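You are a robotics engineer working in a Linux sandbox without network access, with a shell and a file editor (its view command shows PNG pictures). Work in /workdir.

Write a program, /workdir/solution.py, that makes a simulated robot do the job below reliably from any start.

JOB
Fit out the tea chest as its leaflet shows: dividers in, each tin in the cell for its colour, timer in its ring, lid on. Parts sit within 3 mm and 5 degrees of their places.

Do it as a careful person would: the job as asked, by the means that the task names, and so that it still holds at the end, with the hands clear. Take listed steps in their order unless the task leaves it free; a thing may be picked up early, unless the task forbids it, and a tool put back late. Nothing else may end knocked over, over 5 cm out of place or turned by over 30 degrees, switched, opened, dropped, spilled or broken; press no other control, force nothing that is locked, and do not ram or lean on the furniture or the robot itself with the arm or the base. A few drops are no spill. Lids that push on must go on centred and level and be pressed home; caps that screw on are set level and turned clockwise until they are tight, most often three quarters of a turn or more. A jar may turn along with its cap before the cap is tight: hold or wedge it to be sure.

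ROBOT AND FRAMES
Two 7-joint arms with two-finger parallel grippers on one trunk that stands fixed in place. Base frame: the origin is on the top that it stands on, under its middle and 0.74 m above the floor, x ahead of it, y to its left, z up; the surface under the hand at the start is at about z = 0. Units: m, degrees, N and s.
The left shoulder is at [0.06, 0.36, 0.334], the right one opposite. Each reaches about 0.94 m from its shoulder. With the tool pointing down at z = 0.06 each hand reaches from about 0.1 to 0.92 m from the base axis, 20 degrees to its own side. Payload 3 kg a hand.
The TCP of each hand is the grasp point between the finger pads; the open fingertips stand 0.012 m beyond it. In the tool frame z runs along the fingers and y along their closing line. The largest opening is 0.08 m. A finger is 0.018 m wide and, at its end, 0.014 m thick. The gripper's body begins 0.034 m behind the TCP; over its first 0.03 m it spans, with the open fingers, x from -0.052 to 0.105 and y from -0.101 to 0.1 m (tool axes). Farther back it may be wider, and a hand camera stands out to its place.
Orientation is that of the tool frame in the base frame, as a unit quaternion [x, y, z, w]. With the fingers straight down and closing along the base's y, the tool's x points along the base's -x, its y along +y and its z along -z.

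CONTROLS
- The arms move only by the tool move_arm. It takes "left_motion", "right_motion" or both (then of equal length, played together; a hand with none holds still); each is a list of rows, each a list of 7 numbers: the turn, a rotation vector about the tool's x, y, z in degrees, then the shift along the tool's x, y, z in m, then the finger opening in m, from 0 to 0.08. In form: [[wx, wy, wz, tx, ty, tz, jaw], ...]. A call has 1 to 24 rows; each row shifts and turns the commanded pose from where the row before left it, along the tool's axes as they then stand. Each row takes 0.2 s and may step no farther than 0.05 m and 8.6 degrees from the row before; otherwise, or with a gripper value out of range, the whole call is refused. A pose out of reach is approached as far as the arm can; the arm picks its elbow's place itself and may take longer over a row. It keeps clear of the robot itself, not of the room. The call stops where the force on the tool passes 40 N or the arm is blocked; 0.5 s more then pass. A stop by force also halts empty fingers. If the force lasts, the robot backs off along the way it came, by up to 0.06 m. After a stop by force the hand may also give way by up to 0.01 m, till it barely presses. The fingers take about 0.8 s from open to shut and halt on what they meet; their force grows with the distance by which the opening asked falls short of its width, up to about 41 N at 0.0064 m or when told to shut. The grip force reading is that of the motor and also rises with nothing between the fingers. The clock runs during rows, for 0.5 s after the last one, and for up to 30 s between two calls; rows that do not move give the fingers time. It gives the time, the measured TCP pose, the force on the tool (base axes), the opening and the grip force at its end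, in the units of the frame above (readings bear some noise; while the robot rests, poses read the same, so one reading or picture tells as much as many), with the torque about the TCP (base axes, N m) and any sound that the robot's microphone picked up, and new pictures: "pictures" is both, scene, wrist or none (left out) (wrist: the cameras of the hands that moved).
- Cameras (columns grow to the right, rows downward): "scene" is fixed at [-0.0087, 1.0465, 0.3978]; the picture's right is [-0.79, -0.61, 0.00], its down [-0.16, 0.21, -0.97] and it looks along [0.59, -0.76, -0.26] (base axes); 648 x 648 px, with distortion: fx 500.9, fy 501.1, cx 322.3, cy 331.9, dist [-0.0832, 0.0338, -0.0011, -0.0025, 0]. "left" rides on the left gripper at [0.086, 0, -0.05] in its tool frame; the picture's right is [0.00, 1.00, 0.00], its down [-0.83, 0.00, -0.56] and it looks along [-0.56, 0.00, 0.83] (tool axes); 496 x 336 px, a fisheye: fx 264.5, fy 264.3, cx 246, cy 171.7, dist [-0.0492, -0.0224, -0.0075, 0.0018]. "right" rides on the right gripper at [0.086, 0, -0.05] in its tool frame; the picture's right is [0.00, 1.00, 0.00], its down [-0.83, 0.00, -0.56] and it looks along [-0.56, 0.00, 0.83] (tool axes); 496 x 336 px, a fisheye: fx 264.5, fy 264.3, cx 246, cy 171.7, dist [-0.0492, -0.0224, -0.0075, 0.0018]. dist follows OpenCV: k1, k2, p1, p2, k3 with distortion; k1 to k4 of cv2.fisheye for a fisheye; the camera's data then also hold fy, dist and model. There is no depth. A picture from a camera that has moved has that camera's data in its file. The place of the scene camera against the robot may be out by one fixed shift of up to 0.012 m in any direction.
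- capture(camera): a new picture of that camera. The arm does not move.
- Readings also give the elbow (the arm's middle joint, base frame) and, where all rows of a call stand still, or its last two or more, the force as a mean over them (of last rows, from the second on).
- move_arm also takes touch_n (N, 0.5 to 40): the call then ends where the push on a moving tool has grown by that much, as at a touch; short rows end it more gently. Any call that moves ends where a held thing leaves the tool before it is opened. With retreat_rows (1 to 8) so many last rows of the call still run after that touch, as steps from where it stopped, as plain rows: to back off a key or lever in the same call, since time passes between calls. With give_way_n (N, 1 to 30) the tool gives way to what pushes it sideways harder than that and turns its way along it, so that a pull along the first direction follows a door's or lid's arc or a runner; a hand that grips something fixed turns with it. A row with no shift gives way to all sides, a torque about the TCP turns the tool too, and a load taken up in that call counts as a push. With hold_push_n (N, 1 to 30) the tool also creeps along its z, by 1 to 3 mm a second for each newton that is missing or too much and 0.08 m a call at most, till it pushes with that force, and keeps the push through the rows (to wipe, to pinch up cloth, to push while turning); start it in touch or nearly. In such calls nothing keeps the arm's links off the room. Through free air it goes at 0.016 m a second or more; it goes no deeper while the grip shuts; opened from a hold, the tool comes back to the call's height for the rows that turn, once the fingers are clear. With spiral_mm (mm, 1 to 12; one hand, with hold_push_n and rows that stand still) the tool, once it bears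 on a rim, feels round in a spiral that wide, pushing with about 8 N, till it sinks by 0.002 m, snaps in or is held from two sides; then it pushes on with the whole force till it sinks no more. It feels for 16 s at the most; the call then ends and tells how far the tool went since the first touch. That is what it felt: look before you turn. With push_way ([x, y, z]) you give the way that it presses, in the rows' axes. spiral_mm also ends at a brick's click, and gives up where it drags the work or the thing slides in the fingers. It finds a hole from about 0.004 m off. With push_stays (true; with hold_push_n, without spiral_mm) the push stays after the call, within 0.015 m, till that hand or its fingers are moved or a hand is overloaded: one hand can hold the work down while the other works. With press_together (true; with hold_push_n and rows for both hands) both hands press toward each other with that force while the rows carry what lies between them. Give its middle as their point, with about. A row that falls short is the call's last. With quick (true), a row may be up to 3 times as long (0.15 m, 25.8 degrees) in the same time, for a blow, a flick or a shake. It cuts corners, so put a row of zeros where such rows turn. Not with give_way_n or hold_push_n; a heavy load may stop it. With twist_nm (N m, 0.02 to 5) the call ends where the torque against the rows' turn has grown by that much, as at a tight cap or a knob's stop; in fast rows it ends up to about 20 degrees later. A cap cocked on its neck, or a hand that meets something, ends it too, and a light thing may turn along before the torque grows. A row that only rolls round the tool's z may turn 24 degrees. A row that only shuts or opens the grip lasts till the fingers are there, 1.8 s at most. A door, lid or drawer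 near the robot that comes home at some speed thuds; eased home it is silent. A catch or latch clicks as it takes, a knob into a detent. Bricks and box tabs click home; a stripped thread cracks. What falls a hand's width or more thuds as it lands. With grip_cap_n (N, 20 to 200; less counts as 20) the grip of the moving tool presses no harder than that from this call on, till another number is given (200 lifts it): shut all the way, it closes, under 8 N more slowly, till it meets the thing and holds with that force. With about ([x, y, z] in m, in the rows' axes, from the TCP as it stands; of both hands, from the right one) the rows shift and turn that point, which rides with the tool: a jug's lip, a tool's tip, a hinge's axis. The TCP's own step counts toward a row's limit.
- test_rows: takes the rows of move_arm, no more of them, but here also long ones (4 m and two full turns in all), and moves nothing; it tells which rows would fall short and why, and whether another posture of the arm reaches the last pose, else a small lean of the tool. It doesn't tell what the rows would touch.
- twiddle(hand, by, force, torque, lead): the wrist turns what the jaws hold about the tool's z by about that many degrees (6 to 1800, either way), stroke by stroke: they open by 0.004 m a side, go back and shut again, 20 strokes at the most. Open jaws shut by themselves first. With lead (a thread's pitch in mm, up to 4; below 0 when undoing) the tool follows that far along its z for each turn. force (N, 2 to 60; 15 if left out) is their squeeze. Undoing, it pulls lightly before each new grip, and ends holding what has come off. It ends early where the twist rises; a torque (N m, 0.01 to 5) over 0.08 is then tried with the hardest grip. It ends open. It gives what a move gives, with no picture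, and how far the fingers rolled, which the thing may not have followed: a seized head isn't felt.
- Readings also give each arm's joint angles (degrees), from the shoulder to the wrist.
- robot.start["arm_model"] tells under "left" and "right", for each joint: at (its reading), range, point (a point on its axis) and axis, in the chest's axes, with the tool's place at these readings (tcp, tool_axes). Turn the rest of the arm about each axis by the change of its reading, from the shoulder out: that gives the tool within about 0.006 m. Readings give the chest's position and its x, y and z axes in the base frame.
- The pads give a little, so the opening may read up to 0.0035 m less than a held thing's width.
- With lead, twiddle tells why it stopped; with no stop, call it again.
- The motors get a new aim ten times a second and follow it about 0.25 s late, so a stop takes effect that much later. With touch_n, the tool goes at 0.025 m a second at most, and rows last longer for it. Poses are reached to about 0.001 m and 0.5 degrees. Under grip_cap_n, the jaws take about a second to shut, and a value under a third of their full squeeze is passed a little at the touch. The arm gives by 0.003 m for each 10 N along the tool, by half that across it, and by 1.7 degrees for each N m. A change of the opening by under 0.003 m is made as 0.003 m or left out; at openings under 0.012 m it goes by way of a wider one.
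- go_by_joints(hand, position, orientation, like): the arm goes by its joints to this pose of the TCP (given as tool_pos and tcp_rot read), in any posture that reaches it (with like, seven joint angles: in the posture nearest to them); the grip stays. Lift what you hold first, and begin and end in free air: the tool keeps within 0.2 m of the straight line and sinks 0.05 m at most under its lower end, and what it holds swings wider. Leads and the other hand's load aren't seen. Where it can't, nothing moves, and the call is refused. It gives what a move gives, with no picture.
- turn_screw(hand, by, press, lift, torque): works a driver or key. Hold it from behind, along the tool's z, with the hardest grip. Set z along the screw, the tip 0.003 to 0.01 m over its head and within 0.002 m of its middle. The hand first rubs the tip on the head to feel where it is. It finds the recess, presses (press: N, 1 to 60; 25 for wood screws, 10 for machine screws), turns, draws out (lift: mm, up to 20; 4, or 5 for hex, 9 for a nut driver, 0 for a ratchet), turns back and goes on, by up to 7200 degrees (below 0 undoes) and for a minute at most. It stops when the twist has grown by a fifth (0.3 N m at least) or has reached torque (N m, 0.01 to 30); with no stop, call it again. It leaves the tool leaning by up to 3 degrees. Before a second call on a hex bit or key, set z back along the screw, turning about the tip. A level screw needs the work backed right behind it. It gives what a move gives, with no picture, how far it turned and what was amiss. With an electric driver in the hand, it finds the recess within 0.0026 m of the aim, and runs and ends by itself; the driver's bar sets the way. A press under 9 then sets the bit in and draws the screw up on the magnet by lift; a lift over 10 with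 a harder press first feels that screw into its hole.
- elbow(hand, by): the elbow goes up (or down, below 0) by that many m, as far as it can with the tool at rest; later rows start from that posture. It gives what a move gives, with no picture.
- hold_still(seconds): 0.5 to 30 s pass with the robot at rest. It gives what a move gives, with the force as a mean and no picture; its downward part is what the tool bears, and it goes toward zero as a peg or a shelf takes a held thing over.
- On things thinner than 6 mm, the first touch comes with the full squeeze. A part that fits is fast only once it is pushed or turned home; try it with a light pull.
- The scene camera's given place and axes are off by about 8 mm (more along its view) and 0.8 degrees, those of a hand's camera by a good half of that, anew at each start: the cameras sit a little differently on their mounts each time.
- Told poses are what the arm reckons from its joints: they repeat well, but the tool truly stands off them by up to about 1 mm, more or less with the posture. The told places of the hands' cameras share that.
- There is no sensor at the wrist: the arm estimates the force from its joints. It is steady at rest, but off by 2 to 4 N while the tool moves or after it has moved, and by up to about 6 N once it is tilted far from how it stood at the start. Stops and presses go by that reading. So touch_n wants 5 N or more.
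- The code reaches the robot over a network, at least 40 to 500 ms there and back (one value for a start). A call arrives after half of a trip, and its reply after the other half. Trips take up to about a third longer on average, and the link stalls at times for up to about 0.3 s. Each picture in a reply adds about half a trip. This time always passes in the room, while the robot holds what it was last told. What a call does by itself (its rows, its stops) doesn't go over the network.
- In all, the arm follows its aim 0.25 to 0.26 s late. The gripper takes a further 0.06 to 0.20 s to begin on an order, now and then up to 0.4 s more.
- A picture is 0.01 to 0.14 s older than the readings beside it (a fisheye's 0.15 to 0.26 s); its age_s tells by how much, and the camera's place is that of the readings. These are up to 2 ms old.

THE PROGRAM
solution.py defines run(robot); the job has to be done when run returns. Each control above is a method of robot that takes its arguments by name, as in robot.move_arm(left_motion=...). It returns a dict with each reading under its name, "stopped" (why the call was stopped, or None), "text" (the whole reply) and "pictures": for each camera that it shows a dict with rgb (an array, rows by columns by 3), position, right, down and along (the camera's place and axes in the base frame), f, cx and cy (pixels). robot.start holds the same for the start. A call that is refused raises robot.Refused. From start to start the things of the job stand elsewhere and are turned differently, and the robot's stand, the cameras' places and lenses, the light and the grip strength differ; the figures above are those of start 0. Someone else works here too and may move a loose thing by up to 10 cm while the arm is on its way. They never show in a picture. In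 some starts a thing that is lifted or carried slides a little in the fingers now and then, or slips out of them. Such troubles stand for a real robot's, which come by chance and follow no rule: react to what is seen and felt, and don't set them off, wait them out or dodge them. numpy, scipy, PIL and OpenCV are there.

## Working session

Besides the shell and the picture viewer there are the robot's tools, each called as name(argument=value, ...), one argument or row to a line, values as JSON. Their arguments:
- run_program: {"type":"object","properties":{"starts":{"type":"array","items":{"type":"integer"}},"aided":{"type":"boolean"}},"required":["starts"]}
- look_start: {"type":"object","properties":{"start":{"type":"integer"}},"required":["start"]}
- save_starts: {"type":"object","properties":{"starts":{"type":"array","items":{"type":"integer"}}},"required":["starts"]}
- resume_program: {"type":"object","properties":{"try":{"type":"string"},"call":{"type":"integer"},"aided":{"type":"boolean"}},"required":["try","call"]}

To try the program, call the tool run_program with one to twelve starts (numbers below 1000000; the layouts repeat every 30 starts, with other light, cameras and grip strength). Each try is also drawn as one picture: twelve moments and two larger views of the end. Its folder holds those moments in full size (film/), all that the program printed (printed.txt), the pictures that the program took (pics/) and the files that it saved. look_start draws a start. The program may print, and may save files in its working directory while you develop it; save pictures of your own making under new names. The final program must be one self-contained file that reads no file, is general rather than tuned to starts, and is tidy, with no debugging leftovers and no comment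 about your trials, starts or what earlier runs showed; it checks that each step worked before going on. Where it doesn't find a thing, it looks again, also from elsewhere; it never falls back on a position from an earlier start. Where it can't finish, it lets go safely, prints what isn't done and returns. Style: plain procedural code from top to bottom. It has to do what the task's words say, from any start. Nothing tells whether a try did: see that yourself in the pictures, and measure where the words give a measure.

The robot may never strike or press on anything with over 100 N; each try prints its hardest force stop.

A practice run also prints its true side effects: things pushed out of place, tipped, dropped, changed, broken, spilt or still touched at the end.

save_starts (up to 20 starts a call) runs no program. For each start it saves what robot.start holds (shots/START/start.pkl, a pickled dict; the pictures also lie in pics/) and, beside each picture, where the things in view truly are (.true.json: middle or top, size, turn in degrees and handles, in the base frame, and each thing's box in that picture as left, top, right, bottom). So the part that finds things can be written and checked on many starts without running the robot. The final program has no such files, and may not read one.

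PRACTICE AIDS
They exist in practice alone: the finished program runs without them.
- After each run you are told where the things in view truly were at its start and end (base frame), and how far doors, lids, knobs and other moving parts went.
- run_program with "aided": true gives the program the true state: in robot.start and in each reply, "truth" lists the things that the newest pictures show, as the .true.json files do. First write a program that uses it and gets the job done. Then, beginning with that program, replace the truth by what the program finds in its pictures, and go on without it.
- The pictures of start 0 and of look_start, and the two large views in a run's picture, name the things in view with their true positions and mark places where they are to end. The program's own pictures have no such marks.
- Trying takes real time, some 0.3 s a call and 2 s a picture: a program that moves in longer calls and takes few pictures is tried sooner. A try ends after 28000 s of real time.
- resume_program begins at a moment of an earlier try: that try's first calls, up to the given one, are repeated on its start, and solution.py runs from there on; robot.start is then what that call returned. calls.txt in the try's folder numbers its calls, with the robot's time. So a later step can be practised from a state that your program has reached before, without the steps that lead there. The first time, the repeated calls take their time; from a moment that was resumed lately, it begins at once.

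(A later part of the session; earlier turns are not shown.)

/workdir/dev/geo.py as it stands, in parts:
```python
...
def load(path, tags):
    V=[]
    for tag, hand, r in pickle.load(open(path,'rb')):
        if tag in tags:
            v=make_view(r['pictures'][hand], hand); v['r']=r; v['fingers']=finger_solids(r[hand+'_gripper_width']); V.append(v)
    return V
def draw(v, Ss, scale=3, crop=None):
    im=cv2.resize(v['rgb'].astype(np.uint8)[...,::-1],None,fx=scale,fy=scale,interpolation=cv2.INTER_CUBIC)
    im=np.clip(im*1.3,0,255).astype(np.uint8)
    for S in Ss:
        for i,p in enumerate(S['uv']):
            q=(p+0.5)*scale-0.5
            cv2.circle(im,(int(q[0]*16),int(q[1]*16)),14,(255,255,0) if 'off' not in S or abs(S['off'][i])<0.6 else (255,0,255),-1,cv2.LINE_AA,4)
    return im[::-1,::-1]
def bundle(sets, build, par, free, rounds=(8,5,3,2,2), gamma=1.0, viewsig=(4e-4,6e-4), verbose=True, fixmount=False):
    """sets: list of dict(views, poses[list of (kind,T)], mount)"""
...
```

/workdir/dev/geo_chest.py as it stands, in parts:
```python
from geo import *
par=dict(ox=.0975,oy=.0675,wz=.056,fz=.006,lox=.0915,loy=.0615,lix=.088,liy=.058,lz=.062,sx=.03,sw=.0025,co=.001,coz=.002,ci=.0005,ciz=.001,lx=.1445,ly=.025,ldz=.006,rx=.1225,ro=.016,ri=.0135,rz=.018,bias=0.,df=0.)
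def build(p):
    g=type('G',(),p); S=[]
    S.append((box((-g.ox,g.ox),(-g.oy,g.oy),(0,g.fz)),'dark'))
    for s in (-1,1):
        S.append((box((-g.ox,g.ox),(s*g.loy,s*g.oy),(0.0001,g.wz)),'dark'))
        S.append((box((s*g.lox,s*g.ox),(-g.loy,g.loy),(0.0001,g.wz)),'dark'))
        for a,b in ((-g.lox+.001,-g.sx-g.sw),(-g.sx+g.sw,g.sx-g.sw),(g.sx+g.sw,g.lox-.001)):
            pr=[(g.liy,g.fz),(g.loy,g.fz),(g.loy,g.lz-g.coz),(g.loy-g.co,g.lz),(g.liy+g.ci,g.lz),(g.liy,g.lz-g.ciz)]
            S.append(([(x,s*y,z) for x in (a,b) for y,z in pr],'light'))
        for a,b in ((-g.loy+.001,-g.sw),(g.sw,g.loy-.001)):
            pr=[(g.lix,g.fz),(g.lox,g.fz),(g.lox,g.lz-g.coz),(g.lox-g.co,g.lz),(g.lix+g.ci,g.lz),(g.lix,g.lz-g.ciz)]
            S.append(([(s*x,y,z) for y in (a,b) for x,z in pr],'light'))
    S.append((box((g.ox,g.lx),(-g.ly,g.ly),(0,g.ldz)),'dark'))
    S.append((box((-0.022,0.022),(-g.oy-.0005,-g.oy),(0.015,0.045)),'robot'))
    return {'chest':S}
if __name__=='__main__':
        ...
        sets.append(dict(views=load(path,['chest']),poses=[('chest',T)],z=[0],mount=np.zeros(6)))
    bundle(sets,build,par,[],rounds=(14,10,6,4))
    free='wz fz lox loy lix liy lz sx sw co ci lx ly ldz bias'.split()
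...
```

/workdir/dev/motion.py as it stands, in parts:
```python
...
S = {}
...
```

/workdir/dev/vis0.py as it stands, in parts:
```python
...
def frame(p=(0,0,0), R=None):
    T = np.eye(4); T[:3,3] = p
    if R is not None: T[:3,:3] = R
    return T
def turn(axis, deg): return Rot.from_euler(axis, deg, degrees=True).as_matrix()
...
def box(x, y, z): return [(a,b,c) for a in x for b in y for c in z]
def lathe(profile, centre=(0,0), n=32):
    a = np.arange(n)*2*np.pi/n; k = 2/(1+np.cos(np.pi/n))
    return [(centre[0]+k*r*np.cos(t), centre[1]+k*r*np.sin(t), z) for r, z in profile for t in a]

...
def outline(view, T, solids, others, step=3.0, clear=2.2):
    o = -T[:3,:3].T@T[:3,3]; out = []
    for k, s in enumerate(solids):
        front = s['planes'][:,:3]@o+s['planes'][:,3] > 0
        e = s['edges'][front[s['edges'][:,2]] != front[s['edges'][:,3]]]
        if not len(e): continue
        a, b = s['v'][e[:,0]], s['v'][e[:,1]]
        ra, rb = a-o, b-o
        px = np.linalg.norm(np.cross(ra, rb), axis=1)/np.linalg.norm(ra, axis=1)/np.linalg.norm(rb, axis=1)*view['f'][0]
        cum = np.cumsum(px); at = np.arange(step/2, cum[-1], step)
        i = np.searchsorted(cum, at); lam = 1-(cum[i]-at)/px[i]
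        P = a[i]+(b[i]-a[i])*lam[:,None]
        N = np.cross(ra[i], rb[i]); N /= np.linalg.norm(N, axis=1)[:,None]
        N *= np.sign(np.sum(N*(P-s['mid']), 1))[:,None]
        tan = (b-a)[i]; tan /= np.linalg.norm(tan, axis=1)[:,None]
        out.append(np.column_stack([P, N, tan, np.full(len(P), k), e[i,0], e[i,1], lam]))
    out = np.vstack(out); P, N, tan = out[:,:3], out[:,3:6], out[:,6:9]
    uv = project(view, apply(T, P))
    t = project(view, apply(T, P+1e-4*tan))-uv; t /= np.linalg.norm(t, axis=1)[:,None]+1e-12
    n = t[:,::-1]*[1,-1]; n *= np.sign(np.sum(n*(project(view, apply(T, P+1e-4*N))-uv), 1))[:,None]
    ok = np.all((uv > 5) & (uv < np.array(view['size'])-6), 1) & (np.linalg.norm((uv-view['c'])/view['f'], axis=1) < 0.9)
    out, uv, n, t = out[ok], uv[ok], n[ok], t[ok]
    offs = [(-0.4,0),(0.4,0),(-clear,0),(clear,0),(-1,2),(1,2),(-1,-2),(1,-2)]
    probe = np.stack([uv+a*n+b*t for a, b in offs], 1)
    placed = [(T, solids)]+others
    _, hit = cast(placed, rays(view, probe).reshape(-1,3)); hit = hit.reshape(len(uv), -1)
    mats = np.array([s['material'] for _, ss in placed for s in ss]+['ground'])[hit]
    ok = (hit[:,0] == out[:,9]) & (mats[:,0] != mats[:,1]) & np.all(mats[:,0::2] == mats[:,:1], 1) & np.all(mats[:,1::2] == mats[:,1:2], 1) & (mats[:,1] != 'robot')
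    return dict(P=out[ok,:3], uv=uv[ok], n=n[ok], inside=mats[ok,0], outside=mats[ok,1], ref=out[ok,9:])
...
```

View /workdir/v/a.png

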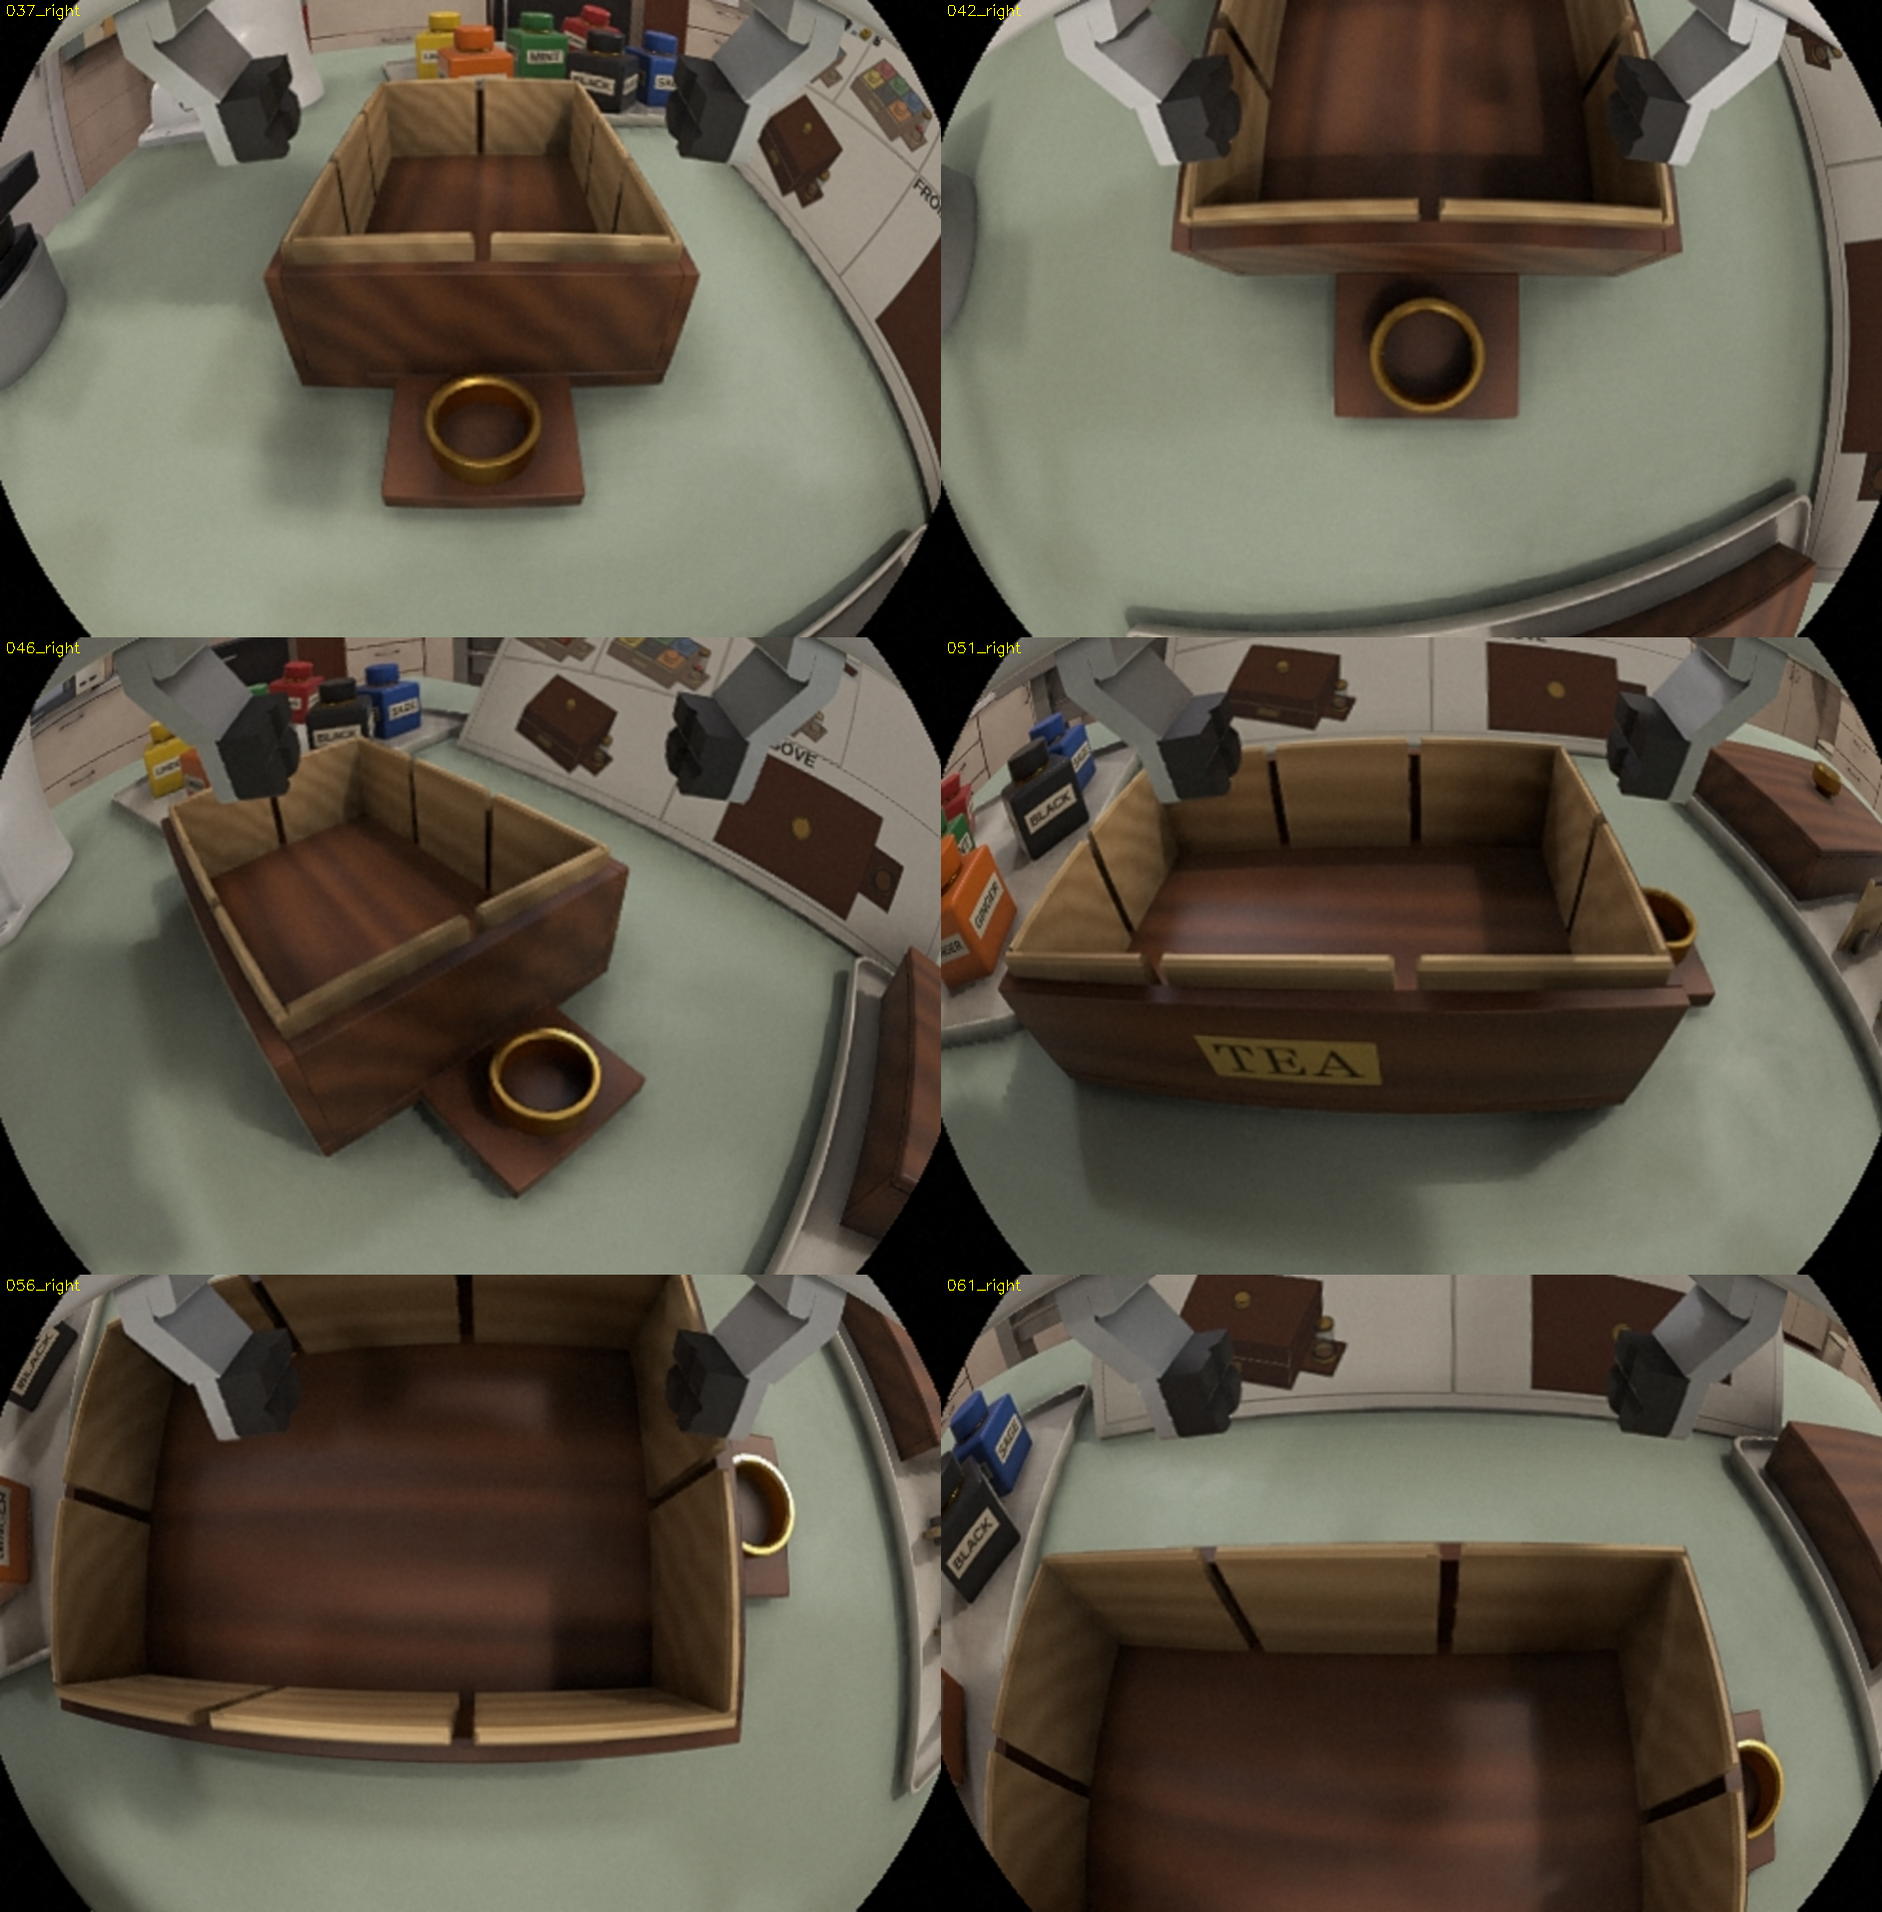

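```bash
cd /workdir/dev && sed -i "s/ & (mats\[:,1\] != 'robot')/ \& np.all(mats != 'robot', 1)/" vis0.py && time python3 geo_chest.py
```

```text
reach 14 n 12221 median px 0.933
reach 10 n 12308 median px 0.731
reach 6 n 12186 median px 0.657
reach 4 n 11941 median px 0.608
{}
mount mm [0.23 2.8  4.7 ] deg [0.91 0.94 0.25] view dev mm [0.13 0.28 0.29] deg [0.006 0.004 0.004]
   chest [ 2.9448e+02  7.4080e+01 -2.8000e-01] [-90.07   0.14  -0.78]
mount mm [-0.38  4.79  8.04] deg [ 0.66 -0.15  0.03] view dev mm [0.15 0.19 0.13] deg [0.007 0.005 0.007]
   chest [337.04 -15.44   0.85] [-8.767e+01 -8.000e-02 -2.000e-01]
reach 4 n 11934 median px 0.184
reach 3 n 11594 median px 0.173
reach 2 n 11295 median px 0.165
reach 2 n 11130 median px 0.162
{'wz': '51.68(0.10)', 'fz': '7.55(0.11)', 'lox': '91.34(0.05)', 'loy': '61.25(0.04)', 'lix': '88.33(0.03)', 'liy': '58.19(0.02)', 'lz': '60.33(0.10)', 'sx': '30.09(0.02)', 'sw': '2.52(0.02)', 'co': '1.00(0.08)', 'ci': '1.16(0.14)', 'lx': '144.91(0.06)', 'ly': '21.65(0.13)', 'ldz': '7.69(0.19)', 'bias': '0.23(0.03)'}
mount mm [1.08 1.61 5.17] deg [0.58 0.69 0.1 ] view dev mm [0.11 0.15 0.07] deg [0.004 0.003 0.003]
   chest [295.06  74.03   1.56] [-9.001e+01  2.000e-02 -3.000e-02]
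mount mm [0.39 2.04 8.45] deg [-0.07 -0.36  0.03] view dev mm [0.09 0.06 0.07] deg [0.002 0.004 0.004]
   chest [337.26 -15.35   1.44] [-8.777e+01 -5.000e-02  1.100e-01]
real	0m7.038s
user	0m8.436s
sys	0m0.228s
```

View /workdir/v/a.png

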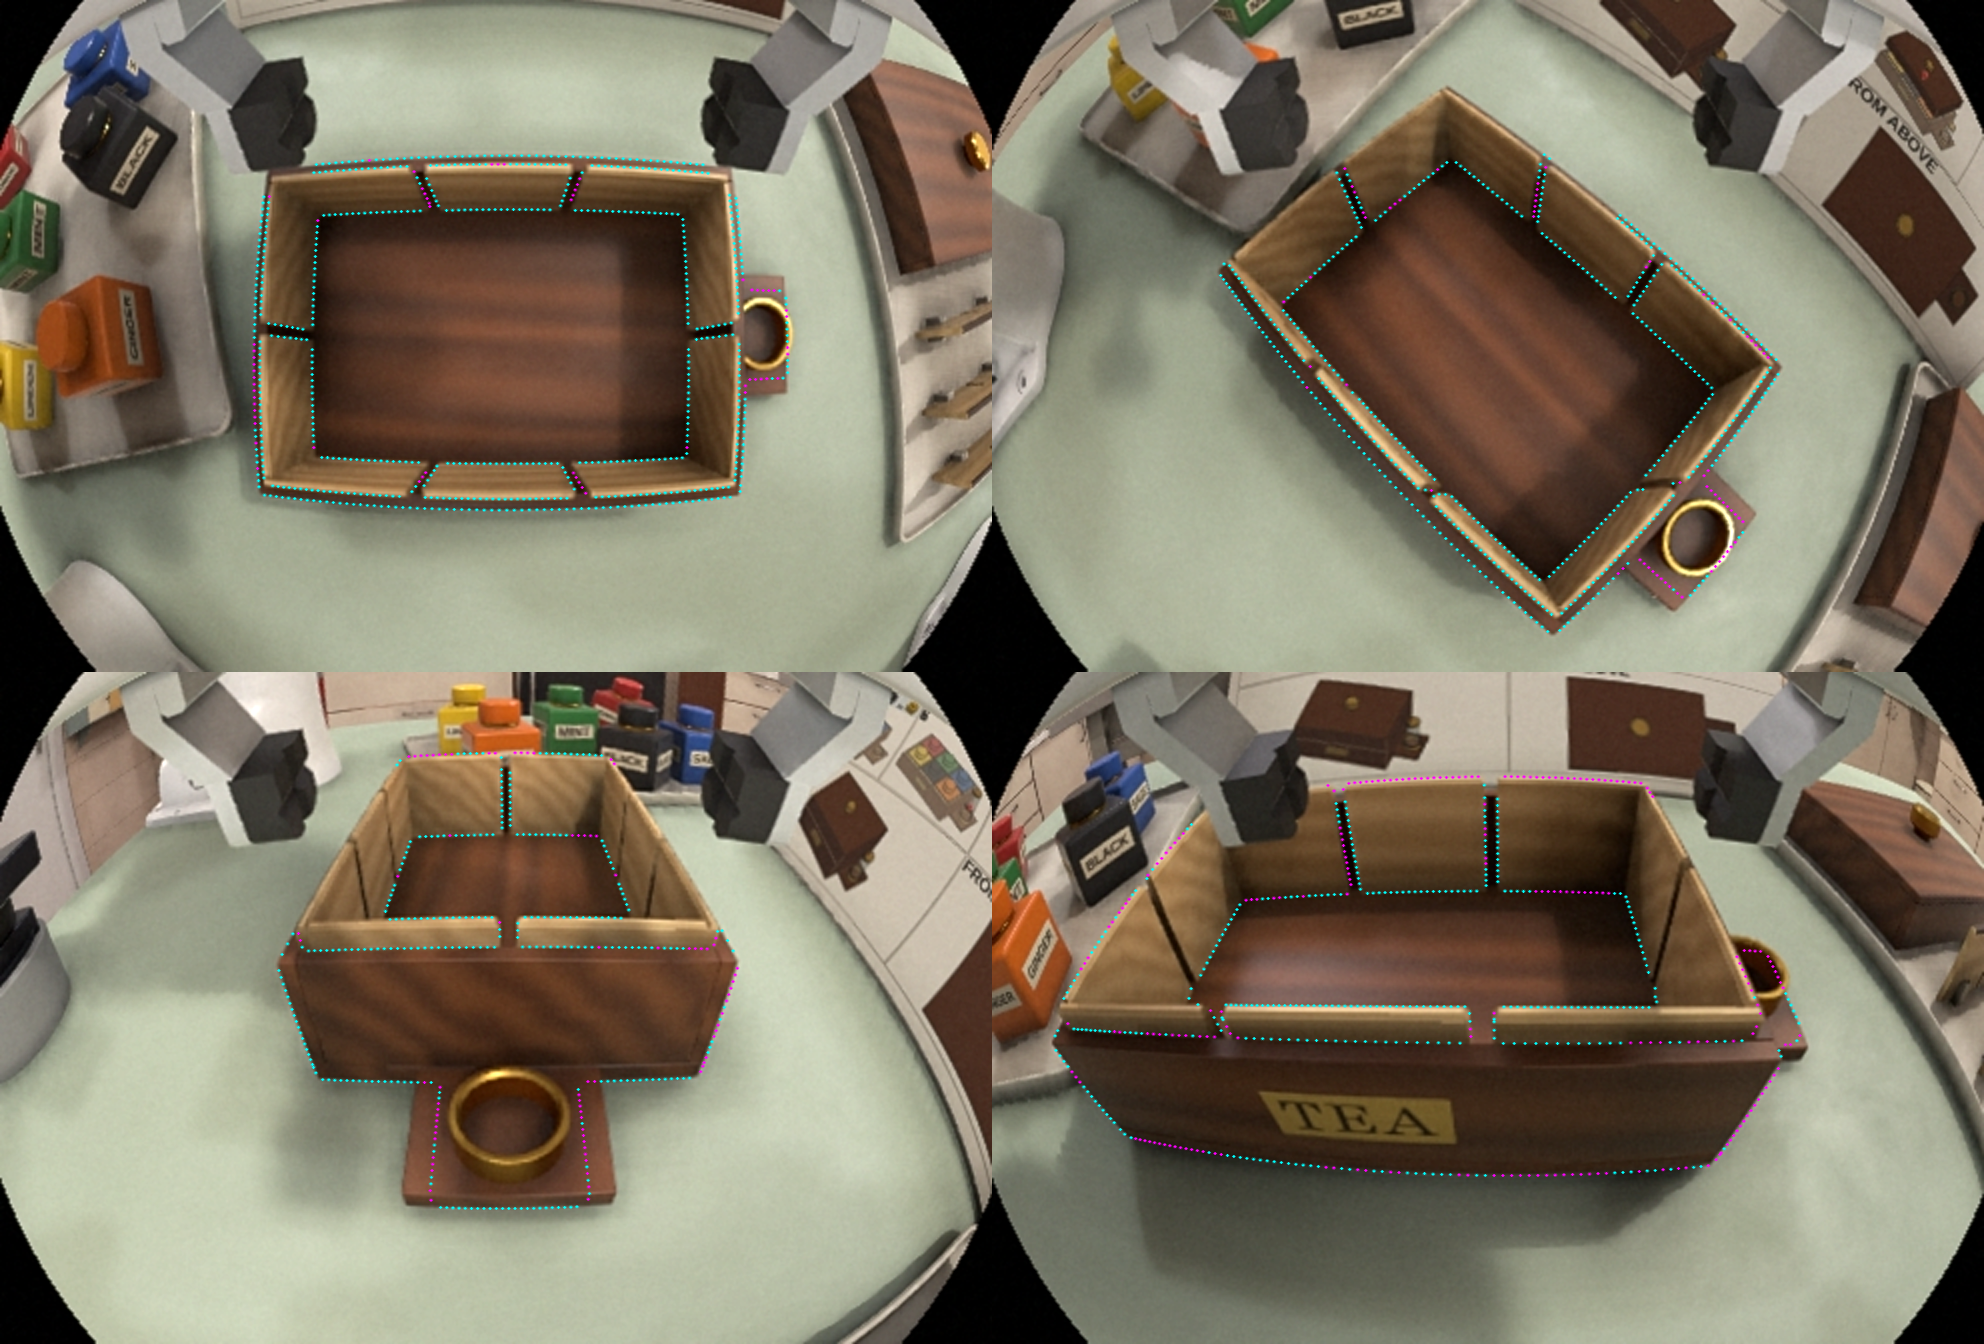

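```bash
cd /workdir/dev && python3 - <<'EOF'
s=open('geo_chest.py').read()
s=s.replace("wz=.056,fz=.006","wz=.053,fz=.008").replace("ly=.025,ldz=.006,rx=.1225,ro=.016,ri=.0135,rz=.018","ly=.03,ldz=.008,rx=.1245,ro=.017,ri=.014,rz=.02,z0=0.")
s=s.replace("(0,g.fz)","(g.z0,g.fz)").replace("(0.0001,g.wz)","(g.z0+0.0001,g.wz)").replace("(0,g.ldz)","(g.z0,g.ldz)")
s=s.replace("    return {'chest':S}","""    for k in range(20):
        S.append(([(g.rx+r*np.cos(a),r*np.sin(a),z) for a in (k*np.pi/10,(k+1)*np.pi/10) for r,z in ((g.ri,g.ldz),(g.ro,g.ldz),(g.ro,g.rz-.0008),(g.ro-.0008,g.rz),(g.ri+.0008,g.rz),(g.ri,g.rz-.0008))],'brass'))
    return {'chest':S}""")
s=s[:s.index("    bundle(sets,build,par,[],")]+"""    bundle(sets,build,par,[],rounds=(14,10,6,4),verbose=False)
    free='z0 wz fz lox loy lix liy sx sw co ci lx ly ldz bias rx ro ri rz'.split()
    bundle(sets,build,par,free,rounds=(4,3,2,2))
    for gm in (2.2,):
        print('gamma',gm); bundle(sets,build,par,free,rounds=(2,2),gamma=gm)
    print('df'); bundle(sets,build,par,free+['df','ox','oy'],rounds=(2,2),gamma=2.2)
    pickle.dump((sets,par),open('/tmp/chest.pkl','wb'))
    V=sets[0]['views']
    cv2.imwrite('../v/a.png',np.hstack([draw(V[8],V[8]['S'],6)[600:1700,800:1750],draw(V[9],V[9]['S'],6)[500:1600,1000:1950]]))
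"""
open('geo_chest.py','w').write(s)
EOF
python3 geo_chest.py
```

```text
{}
mount mm [1.16 2.35 4.7 ] deg [0.79 0.67 0.23] view dev mm [0.1  0.23 0.17] deg [0.008 0.003 0.005]
   chest [295.15  74.02   0.67] [-9.014e+01 -2.000e-02  3.000e-02]
mount mm [0.14 2.8  8.08] deg [ 0.1  -0.3  -0.11] view dev mm [0.12 0.12 0.15] deg [0.005 0.006 0.008]
   chest [337.26 -15.34   0.58] [-8.763e+01 -3.000e-02  1.100e-01]
reach 4 n 12205 median px 0.188
reach 3 n 12354 median px 0.178
reach 2 n 12289 median px 0.172
reach 2 n 12274 median px 0.171
{'z0': '1.82(0.09)', 'wz': '53.26(0.06)', 'fz': '9.13(0.08)', 'lox': '91.38(0.05)', 'loy': '61.32(0.04)', 'lix': '88.32(0.03)', 'liy': '58.17(0.02)', 'sx': '30.11(0.02)', 'sw': '2.48(0.02)', 'co': '1.00(0.05)', 'ci': '1.15(0.14)', 'lx': '145.01(0.05)', 'ly': '30.09(0.03)', 'ldz': '9.02(0.10)', 'bias': '0.17(0.02)', 'rx': '124.12(0.05)', 'ro': '16.78(0.04)', 'ri': '15.05(0.04)', 'rz': '22.41(0.12)'}
mount mm [1.05 1.61 4.93] deg [0.56 0.69 0.13] view dev mm [0.12 0.14 0.09] deg [0.004 0.003 0.003]
   chest [2.9508e+02 7.4040e+01 9.0000e-02] [-9.004e+01  3.000e-02 -2.000e-02]
mount mm [0.26 2.36 8.03] deg [-0.03 -0.33 -0.08] view dev mm [0.09 0.03 0.08] deg [0.001 0.004 0.005]
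   chest [ 3.3721e+02 -1.5360e+01  2.0000e-01] [-8.767e+01 -5.000e-02  7.000e-02]
gamma 2.2
reach 2 n 12280 median px 0.183
reach 2 n 12357 median px 0.180
{'z0': '1.71(0.10)', 'wz': '53.07(0.06)', 'fz': '8.82(0.08)', 'lox': '91.13(0.05)', 'loy': '61.06(0.04)', 'lix': '88.44(0.03)', 'liy': '58.31(0.02)', 'sx': '30.09(0.02)', 'sw': '2.67(0.02)', 'co': '1.10(0.04)', 'ci': '1.37(0.14)', 'lx': '144.98(0.05)', 'ly': '30.12(0.03)', 'ldz': '8.85(0.10)', 'bias': '0.05(0.02)', 'rx': '124.10(0.05)', 'ro': '16.68(0.04)', 'ri': '15.17(0.05)', 'rz': '22.32(0.12)'}
mount mm [1.07 1.69 5.16] deg [0.59 0.69 0.1 ] view dev mm [0.13 0.14 0.07] deg [0.004 0.003 0.002]
   chest [2.9508e+02 7.4020e+01 2.1000e-01] [-9.002e+01  3.000e-02 -1.000e-02]
mount mm [0.35 2.51 8.27] deg [ 0.   -0.35 -0.12] view dev mm [0.1  0.04 0.08] deg [0.001 0.004 0.005]
   chest [337.21 -15.39   0.42] [-8.765e+01 -8.000e-02  3.000e-02]
df
reach 2 n 12445 median px 0.173
reach 2 n 12530 median px 0.175
{'z0': '1.62(0.11)', 'wz': '53.08(0.06)', 'fz': '8.86(0.09)', 'lox': '91.11(0.08)', 'loy': '61.05(0.05)', 'lix': '88.45(0.07)', 'liy': '58.34(0.05)', 'sx': '30.09(0.03)', 'sw': '2.69(0.02)', 'co': '1.15(0.04)', 'ci': '1.42(0.14)', 'lx': '144.98(0.12)', 'ly': '30.11(0.04)', 'ldz': '8.93(0.11)', 'bias': '0.07(0.02)', 'rx': '124.08(0.10)', 'ro': '16.66(0.04)', 'ri': '15.18(0.05)', 'rz': '22.28(0.11)', 'df': '-1.19(0.60)', 'ox': '97.44(0.08)', 'oy': '67.56(0.05)'}
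mount mm [1.06 1.66 5.4 ] deg [0.58 0.69 0.1 ] view dev mm [0.13 0.14 0.08] deg [0.004 0.003 0.002]
   chest [2.9508e+02 7.4020e+01 2.3000e-01] [-9.002e+01  4.000e-02 -1.000e-02]
mount mm [0.34 2.51 8.51] deg [-0.   -0.34 -0.12] view dev mm [0.1  0.04 0.07] deg [0.002 0.004 0.004]
   chest [337.21 -15.38   0.46] [-8.765e+01 -7.000e-02  1.000e-02]
```

```bash
cd /workdir/dev && cat > geo_parts.py <<'EOF'
from geo import *
par=dict(L=.091,Sh=.061,h=.05,th=.002,band=.003,nx=.0301,nw=.0026,nd=.025,snd=.025,snw=.0026,
  lx=.0975,ly=.0675,lz=.038,kr=.014,kz=.06,kc=.002,kb=.004,tr=.013,tz=.07,tc=.005,tch=.001,bias=0.)
def build(p):
    g=type('G',(),p); y=(-g.th,g.th); top=g.h-g.band
    L=[(box((-g.L,g.L),y,(0,g.h-g.nd)),'light')]
    for a,b in ((-g.L,-g.nx-g.nw),(-g.nx+g.nw,g.nx-g.nw),(g.nx+g.nw,g.L)):
        L+=[(box((a,b),y,(g.h-g.nd,top)),'light'),(box((a,b),y,(top,g.h)),'band')]
    S=[(box((-g.Sh,g.Sh),y,(g.snd,top)),'light'),(box((-g.Sh,g.Sh),y,(top,g.h)),'band'),(box((-g.Sh,-g.snw),y,(0,g.snd)),'light'),(box((g.snw,g.Sh),y,(0,g.snd)),'light')]
    for s in (-1,1):
        S.append((box((s*.028,s*.044),(-.009,.009),(0,.014)),'robot')); L.append((box((s*.046,s*.064),(-.009,.009),(0,.014)),'robot'))
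    lid=[(box((-g.lx,g.lx),(-g.ly,g.ly),(0,g.lz)),'dark'),(lathe([(g.kr,g.kz-g.kc-g.kb),(g.kr,g.kz-g.kc),(g.kr-g.kc,g.kz)]),'brass')]
    tm=[(lathe([(g.tr,g.tz-g.tc),(g.tr,g.tz-g.tch),(g.tr-g.tch,g.tz)]),'brass'),(lathe([(g.tr,0),(g.tr,g.tc-g.tch),(g.tr-g.tch,g.tc)]),'brass'),(lathe([(.0115,g.tc),(.0115,g.tz-g.tc)]),'glass')]
    return dict(long=L,short=S,lid=lid,timer=tm)
if __name__=='__main__':
    cs,_=pickle.load(open('/tmp/chest.pkl','rb'))
    F=lambda x,y,a: frame([x,y,0.005],turn('z',a))
    sets=[dict(views=load('../runs/007_start6/log.pkl',['parts','pre']),poses=[('long',F(.216,-.304,-79)),('short',F(.257,-.253,-79)),('short',F(.306,-.243,-79)),('lid',F(.416,-.253,-79)),('timer',F(.303,-.366,-79))],z=[.005]*5,mount=cs[0]['mount']),
      dict(views=load('../runs/004_start2/log.pkl',['div']),poses=[('long',F(.232,-.408,-78)),('short',F(.272,-.356,-78)),('short',F(.321,-.346,-78)),('lid',F(.431,-.355,-78)),('timer',F(.32,-.469,-78))],z=[.005]*5,mount=cs[1]['mount'])]
    bundle(sets,build,par,'lz'.split(),rounds=(6,4),verbose=False,fixmount=True,gamma=2.2)
    bundle(sets,build,par,'L Sh th band nx nw nd snd snw lx ly lz kr kz kc tr tz tc'.split(),rounds=(5,4,3,2,2),fixmount=True,gamma=2.2)
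    V=sets[0]['views']
    cv2.imwrite('../v/a.png',np.vstack([np.hstack([draw(V[i],V[i]['S'],2) for i in row]) for row in ((2,4),(6,8))]))
EOF
python3 geo_parts.py | tail -19
cat > geo_tin.py <<'EOF'
from geo import *
par=dict(a=.027,bz=.055,r=.003,cr=.0165,cz=.073,cc=.001,col=.0585,lw=.021,l0=.014,l1=.031,bias=0.)
def rbox(a,h,r):
    d=[np.array(v)/np.linalg.norm(v) for v in [(1,0,0),(0,1,0),(0,0,1),(1,1,0),(1,0,1),(0,1,1)]]
    return [(sx*(a-r+r*v[0]),sy*(a-r+r*v[1]),h/2+sz*(h/2-r+r*v[2])) for sx in (-1,1) for sy in (-1,1) for sz in (-1,1) for v in d]
def build(p):
    g=type('G',(),p); out={}
    for c in 'red green blue yellow black orange'.split():
        S=[(rbox(g.a,g.bz,g.r),c),(lathe([(g.cr,g.col),(g.cr,g.cz-g.cc),(g.cr-g.cc,g.cz)]),c),(lathe([(g.cr,g.bz),(g.cr,g.col)]),'robot')]
        for s in (-1,1):
            S+=[(box((-g.lw,g.lw),(s*g.a,s*(g.a+.0001)),(g.l0,g.l1)),'label'),(box((s*g.a,s*(g.a+.0001)),(-g.lw,g.lw),(g.l0,g.l1)),'label')]
        out[c]=S
    return out
if __name__=='__main__':
    F=lambda x,y,a: frame([x,y,0.004],turn('z',a))
    sets=[dict(views=load('../runs/006_start6/log.pkl',['tins']),poses=[('blue',F(.472,.339,-75)),('black',F(.406,.301,57)),('green',F(.356,.407,-75)),('orange',F(.291,.29,-75)),('yellow',F(.259,.406,84))],z=[.004]*5,mount=np.zeros(6)),
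       dict(views=load('../runs/004_start2/log.pkl',['tins']),poses=[('red',F(.426,.318,-78)),('green',F(.32,.347,-161)),('blue',F(.446,.224,-78)),('yellow',F(.253,.306,10)),('black',F(.369,.174,-58)),('orange',F(.262,.185,-78))],z=[.004]*6,mount=np.zeros(6))]
    bundle(sets,build,par,[],rounds=(12,8,6),verbose=False,gamma=2.2)
    bundle(sets,build,par,'bz r cr cc lw l0 l1'.split(),rounds=(6,5,4,3,2,2),gamma=2.2)
    V=sets[0]['views']; W=sets[1]['views']
    cv2.imwrite('../v/b.png',np.vstack([np.hstack([draw(v,v['S'],2) for v in row]) for row in ((V[0],V[3]),(V[4],W[1]))]))
EOF
python3 geo_tin.py | tail -16
```

```text
   timer [ 319.17 -470.08    3.51] [-72.57  -0.28   0.19]
reach 5 n 7630 median px 0.139
reach 4 n 7610 median px 0.135
reach 3 n 7531 median px 0.134
reach 2 n 7387 median px 0.133
reach 2 n 7375 median px 0.132
{'L': '91.12(0.12)', 'Sh': '60.75(0.06)', 'th': '2.09(0.02)', 'band': '3.31(0.05)', 'nx': '30.01(0.07)', 'nw': '2.59(0.07)', 'nd': '25.38(0.47)', 'snd': '24.67(0.67)', 'snw': '2.51(0.11)', 'lx': '97.18(0.07)', 'ly': '67.21(0.05)', 'lz': '36.77(0.18)', 'kr': '13.37(0.06)', 'kz': '63.19(0.94)', 'kc': '5.88(1.00)', 'tr': '13.01(0.06)', 'tz': '69.17(0.22)', 'tc': '5.96(0.16)'}
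mount mm [1.03 1.64 5.3 ] deg [0.58 0.69 0.09] view dev mm [0.11 0.1  0.12] deg [0.005 0.003 0.003]
   long [ 215.62 -303.45    3.51] [-7.863e+01 -2.000e-02 -2.500e-01]
   short [ 256.69 -252.32    3.7 ] [-7.86e+01 -1.00e-02 -1.90e-01]
   short [ 305.64 -242.59    3.76] [-7.856e+01 -7.000e-02 -2.800e-01]
   lid [ 415.79 -252.95    3.82] [-7.855e+01  2.000e-02 -0.000e+00]
   timer [ 303.24 -365.29    4.49] [-8.291e+01 -3.000e-02  0.000e+00]
mount mm [0.33 2.55 8.48] deg [-0.   -0.34 -0.12] view dev mm [0.12 0.22 0.09] deg [0.008 0.004 0.001]
   long [ 232.2  -409.72    5.02] [-7.819e+01  0.000e+00 -1.000e-02]
   short [ 271.79 -357.09    4.72] [-7.822e+01  2.000e-02 -2.000e-02]
   short [ 320.63 -347.02    4.28] [-7.82e+01  4.00e-02  2.00e-02]
   lid [ 430.39 -356.34    4.35] [-7.815e+01  5.000e-02  9.000e-02]
   timer [ 318.97 -469.72    4.44] [-7.085e+01 -3.000e-02 -3.000e-02]
reach 2 n 3322 median px 0.154
reach 2 n 3335 median px 0.153
{'bz': '52.10(0.11)', 'r': '3.74(0.08)', 'cr': '16.96(0.05)', 'cc': '1.21(0.12)', 'lw': '19.98(0.05)', 'l0': '20.81(0.09)', 'l1': '34.76(0.09)'}
mount mm [-0.85  4.58  6.77] deg [-0.1   0.17  0.66] view dev mm [0.07 0.06 0.08] deg [0.001 0.002 0.001]
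   blue [472.75 338.25   4.04] [-7.508e+01  4.000e-02  4.000e-02]
   black [406.03 300.84   4.23] [5.717e+01 1.000e-02 1.500e-01]
   green [357.02 406.82   4.2 ] [-7.51e+01 -2.00e-02  3.00e-02]
   orange [290.71 289.64   3.99] [-7.315e+01  0.000e+00  1.000e-02]
   yellow [259.2  406.04   4.14] [8.362e+01 1.000e-02 0.000e+00]
mount mm [-0.09  6.86 -2.02] deg [-0.59  0.3  -0.11] view dev mm [0.06 0.03 0.02] deg [0.001 0.002 0.001]
   red [426.63 320.42   4.06] [-7.768e+01 -2.000e-02 -1.000e-02]
   green [321.47 348.78   3.88] [-1.6053e+02 -6.0000e-02  0.0000e+00]
   blue [446.94 226.73   4.13] [-7.766e+01  1.000e-02 -4.000e-02]
   yellow [253.39 307.47   3.81] [ 1.07e+01 -1.00e-02 -1.00e-02]
   black [371.02 176.48   3.96] [-57.3  -0.    0. ]
   orange [263.52 187.12   3.87] [-7.778e+01  3.000e-02 -0.000e+00]
```

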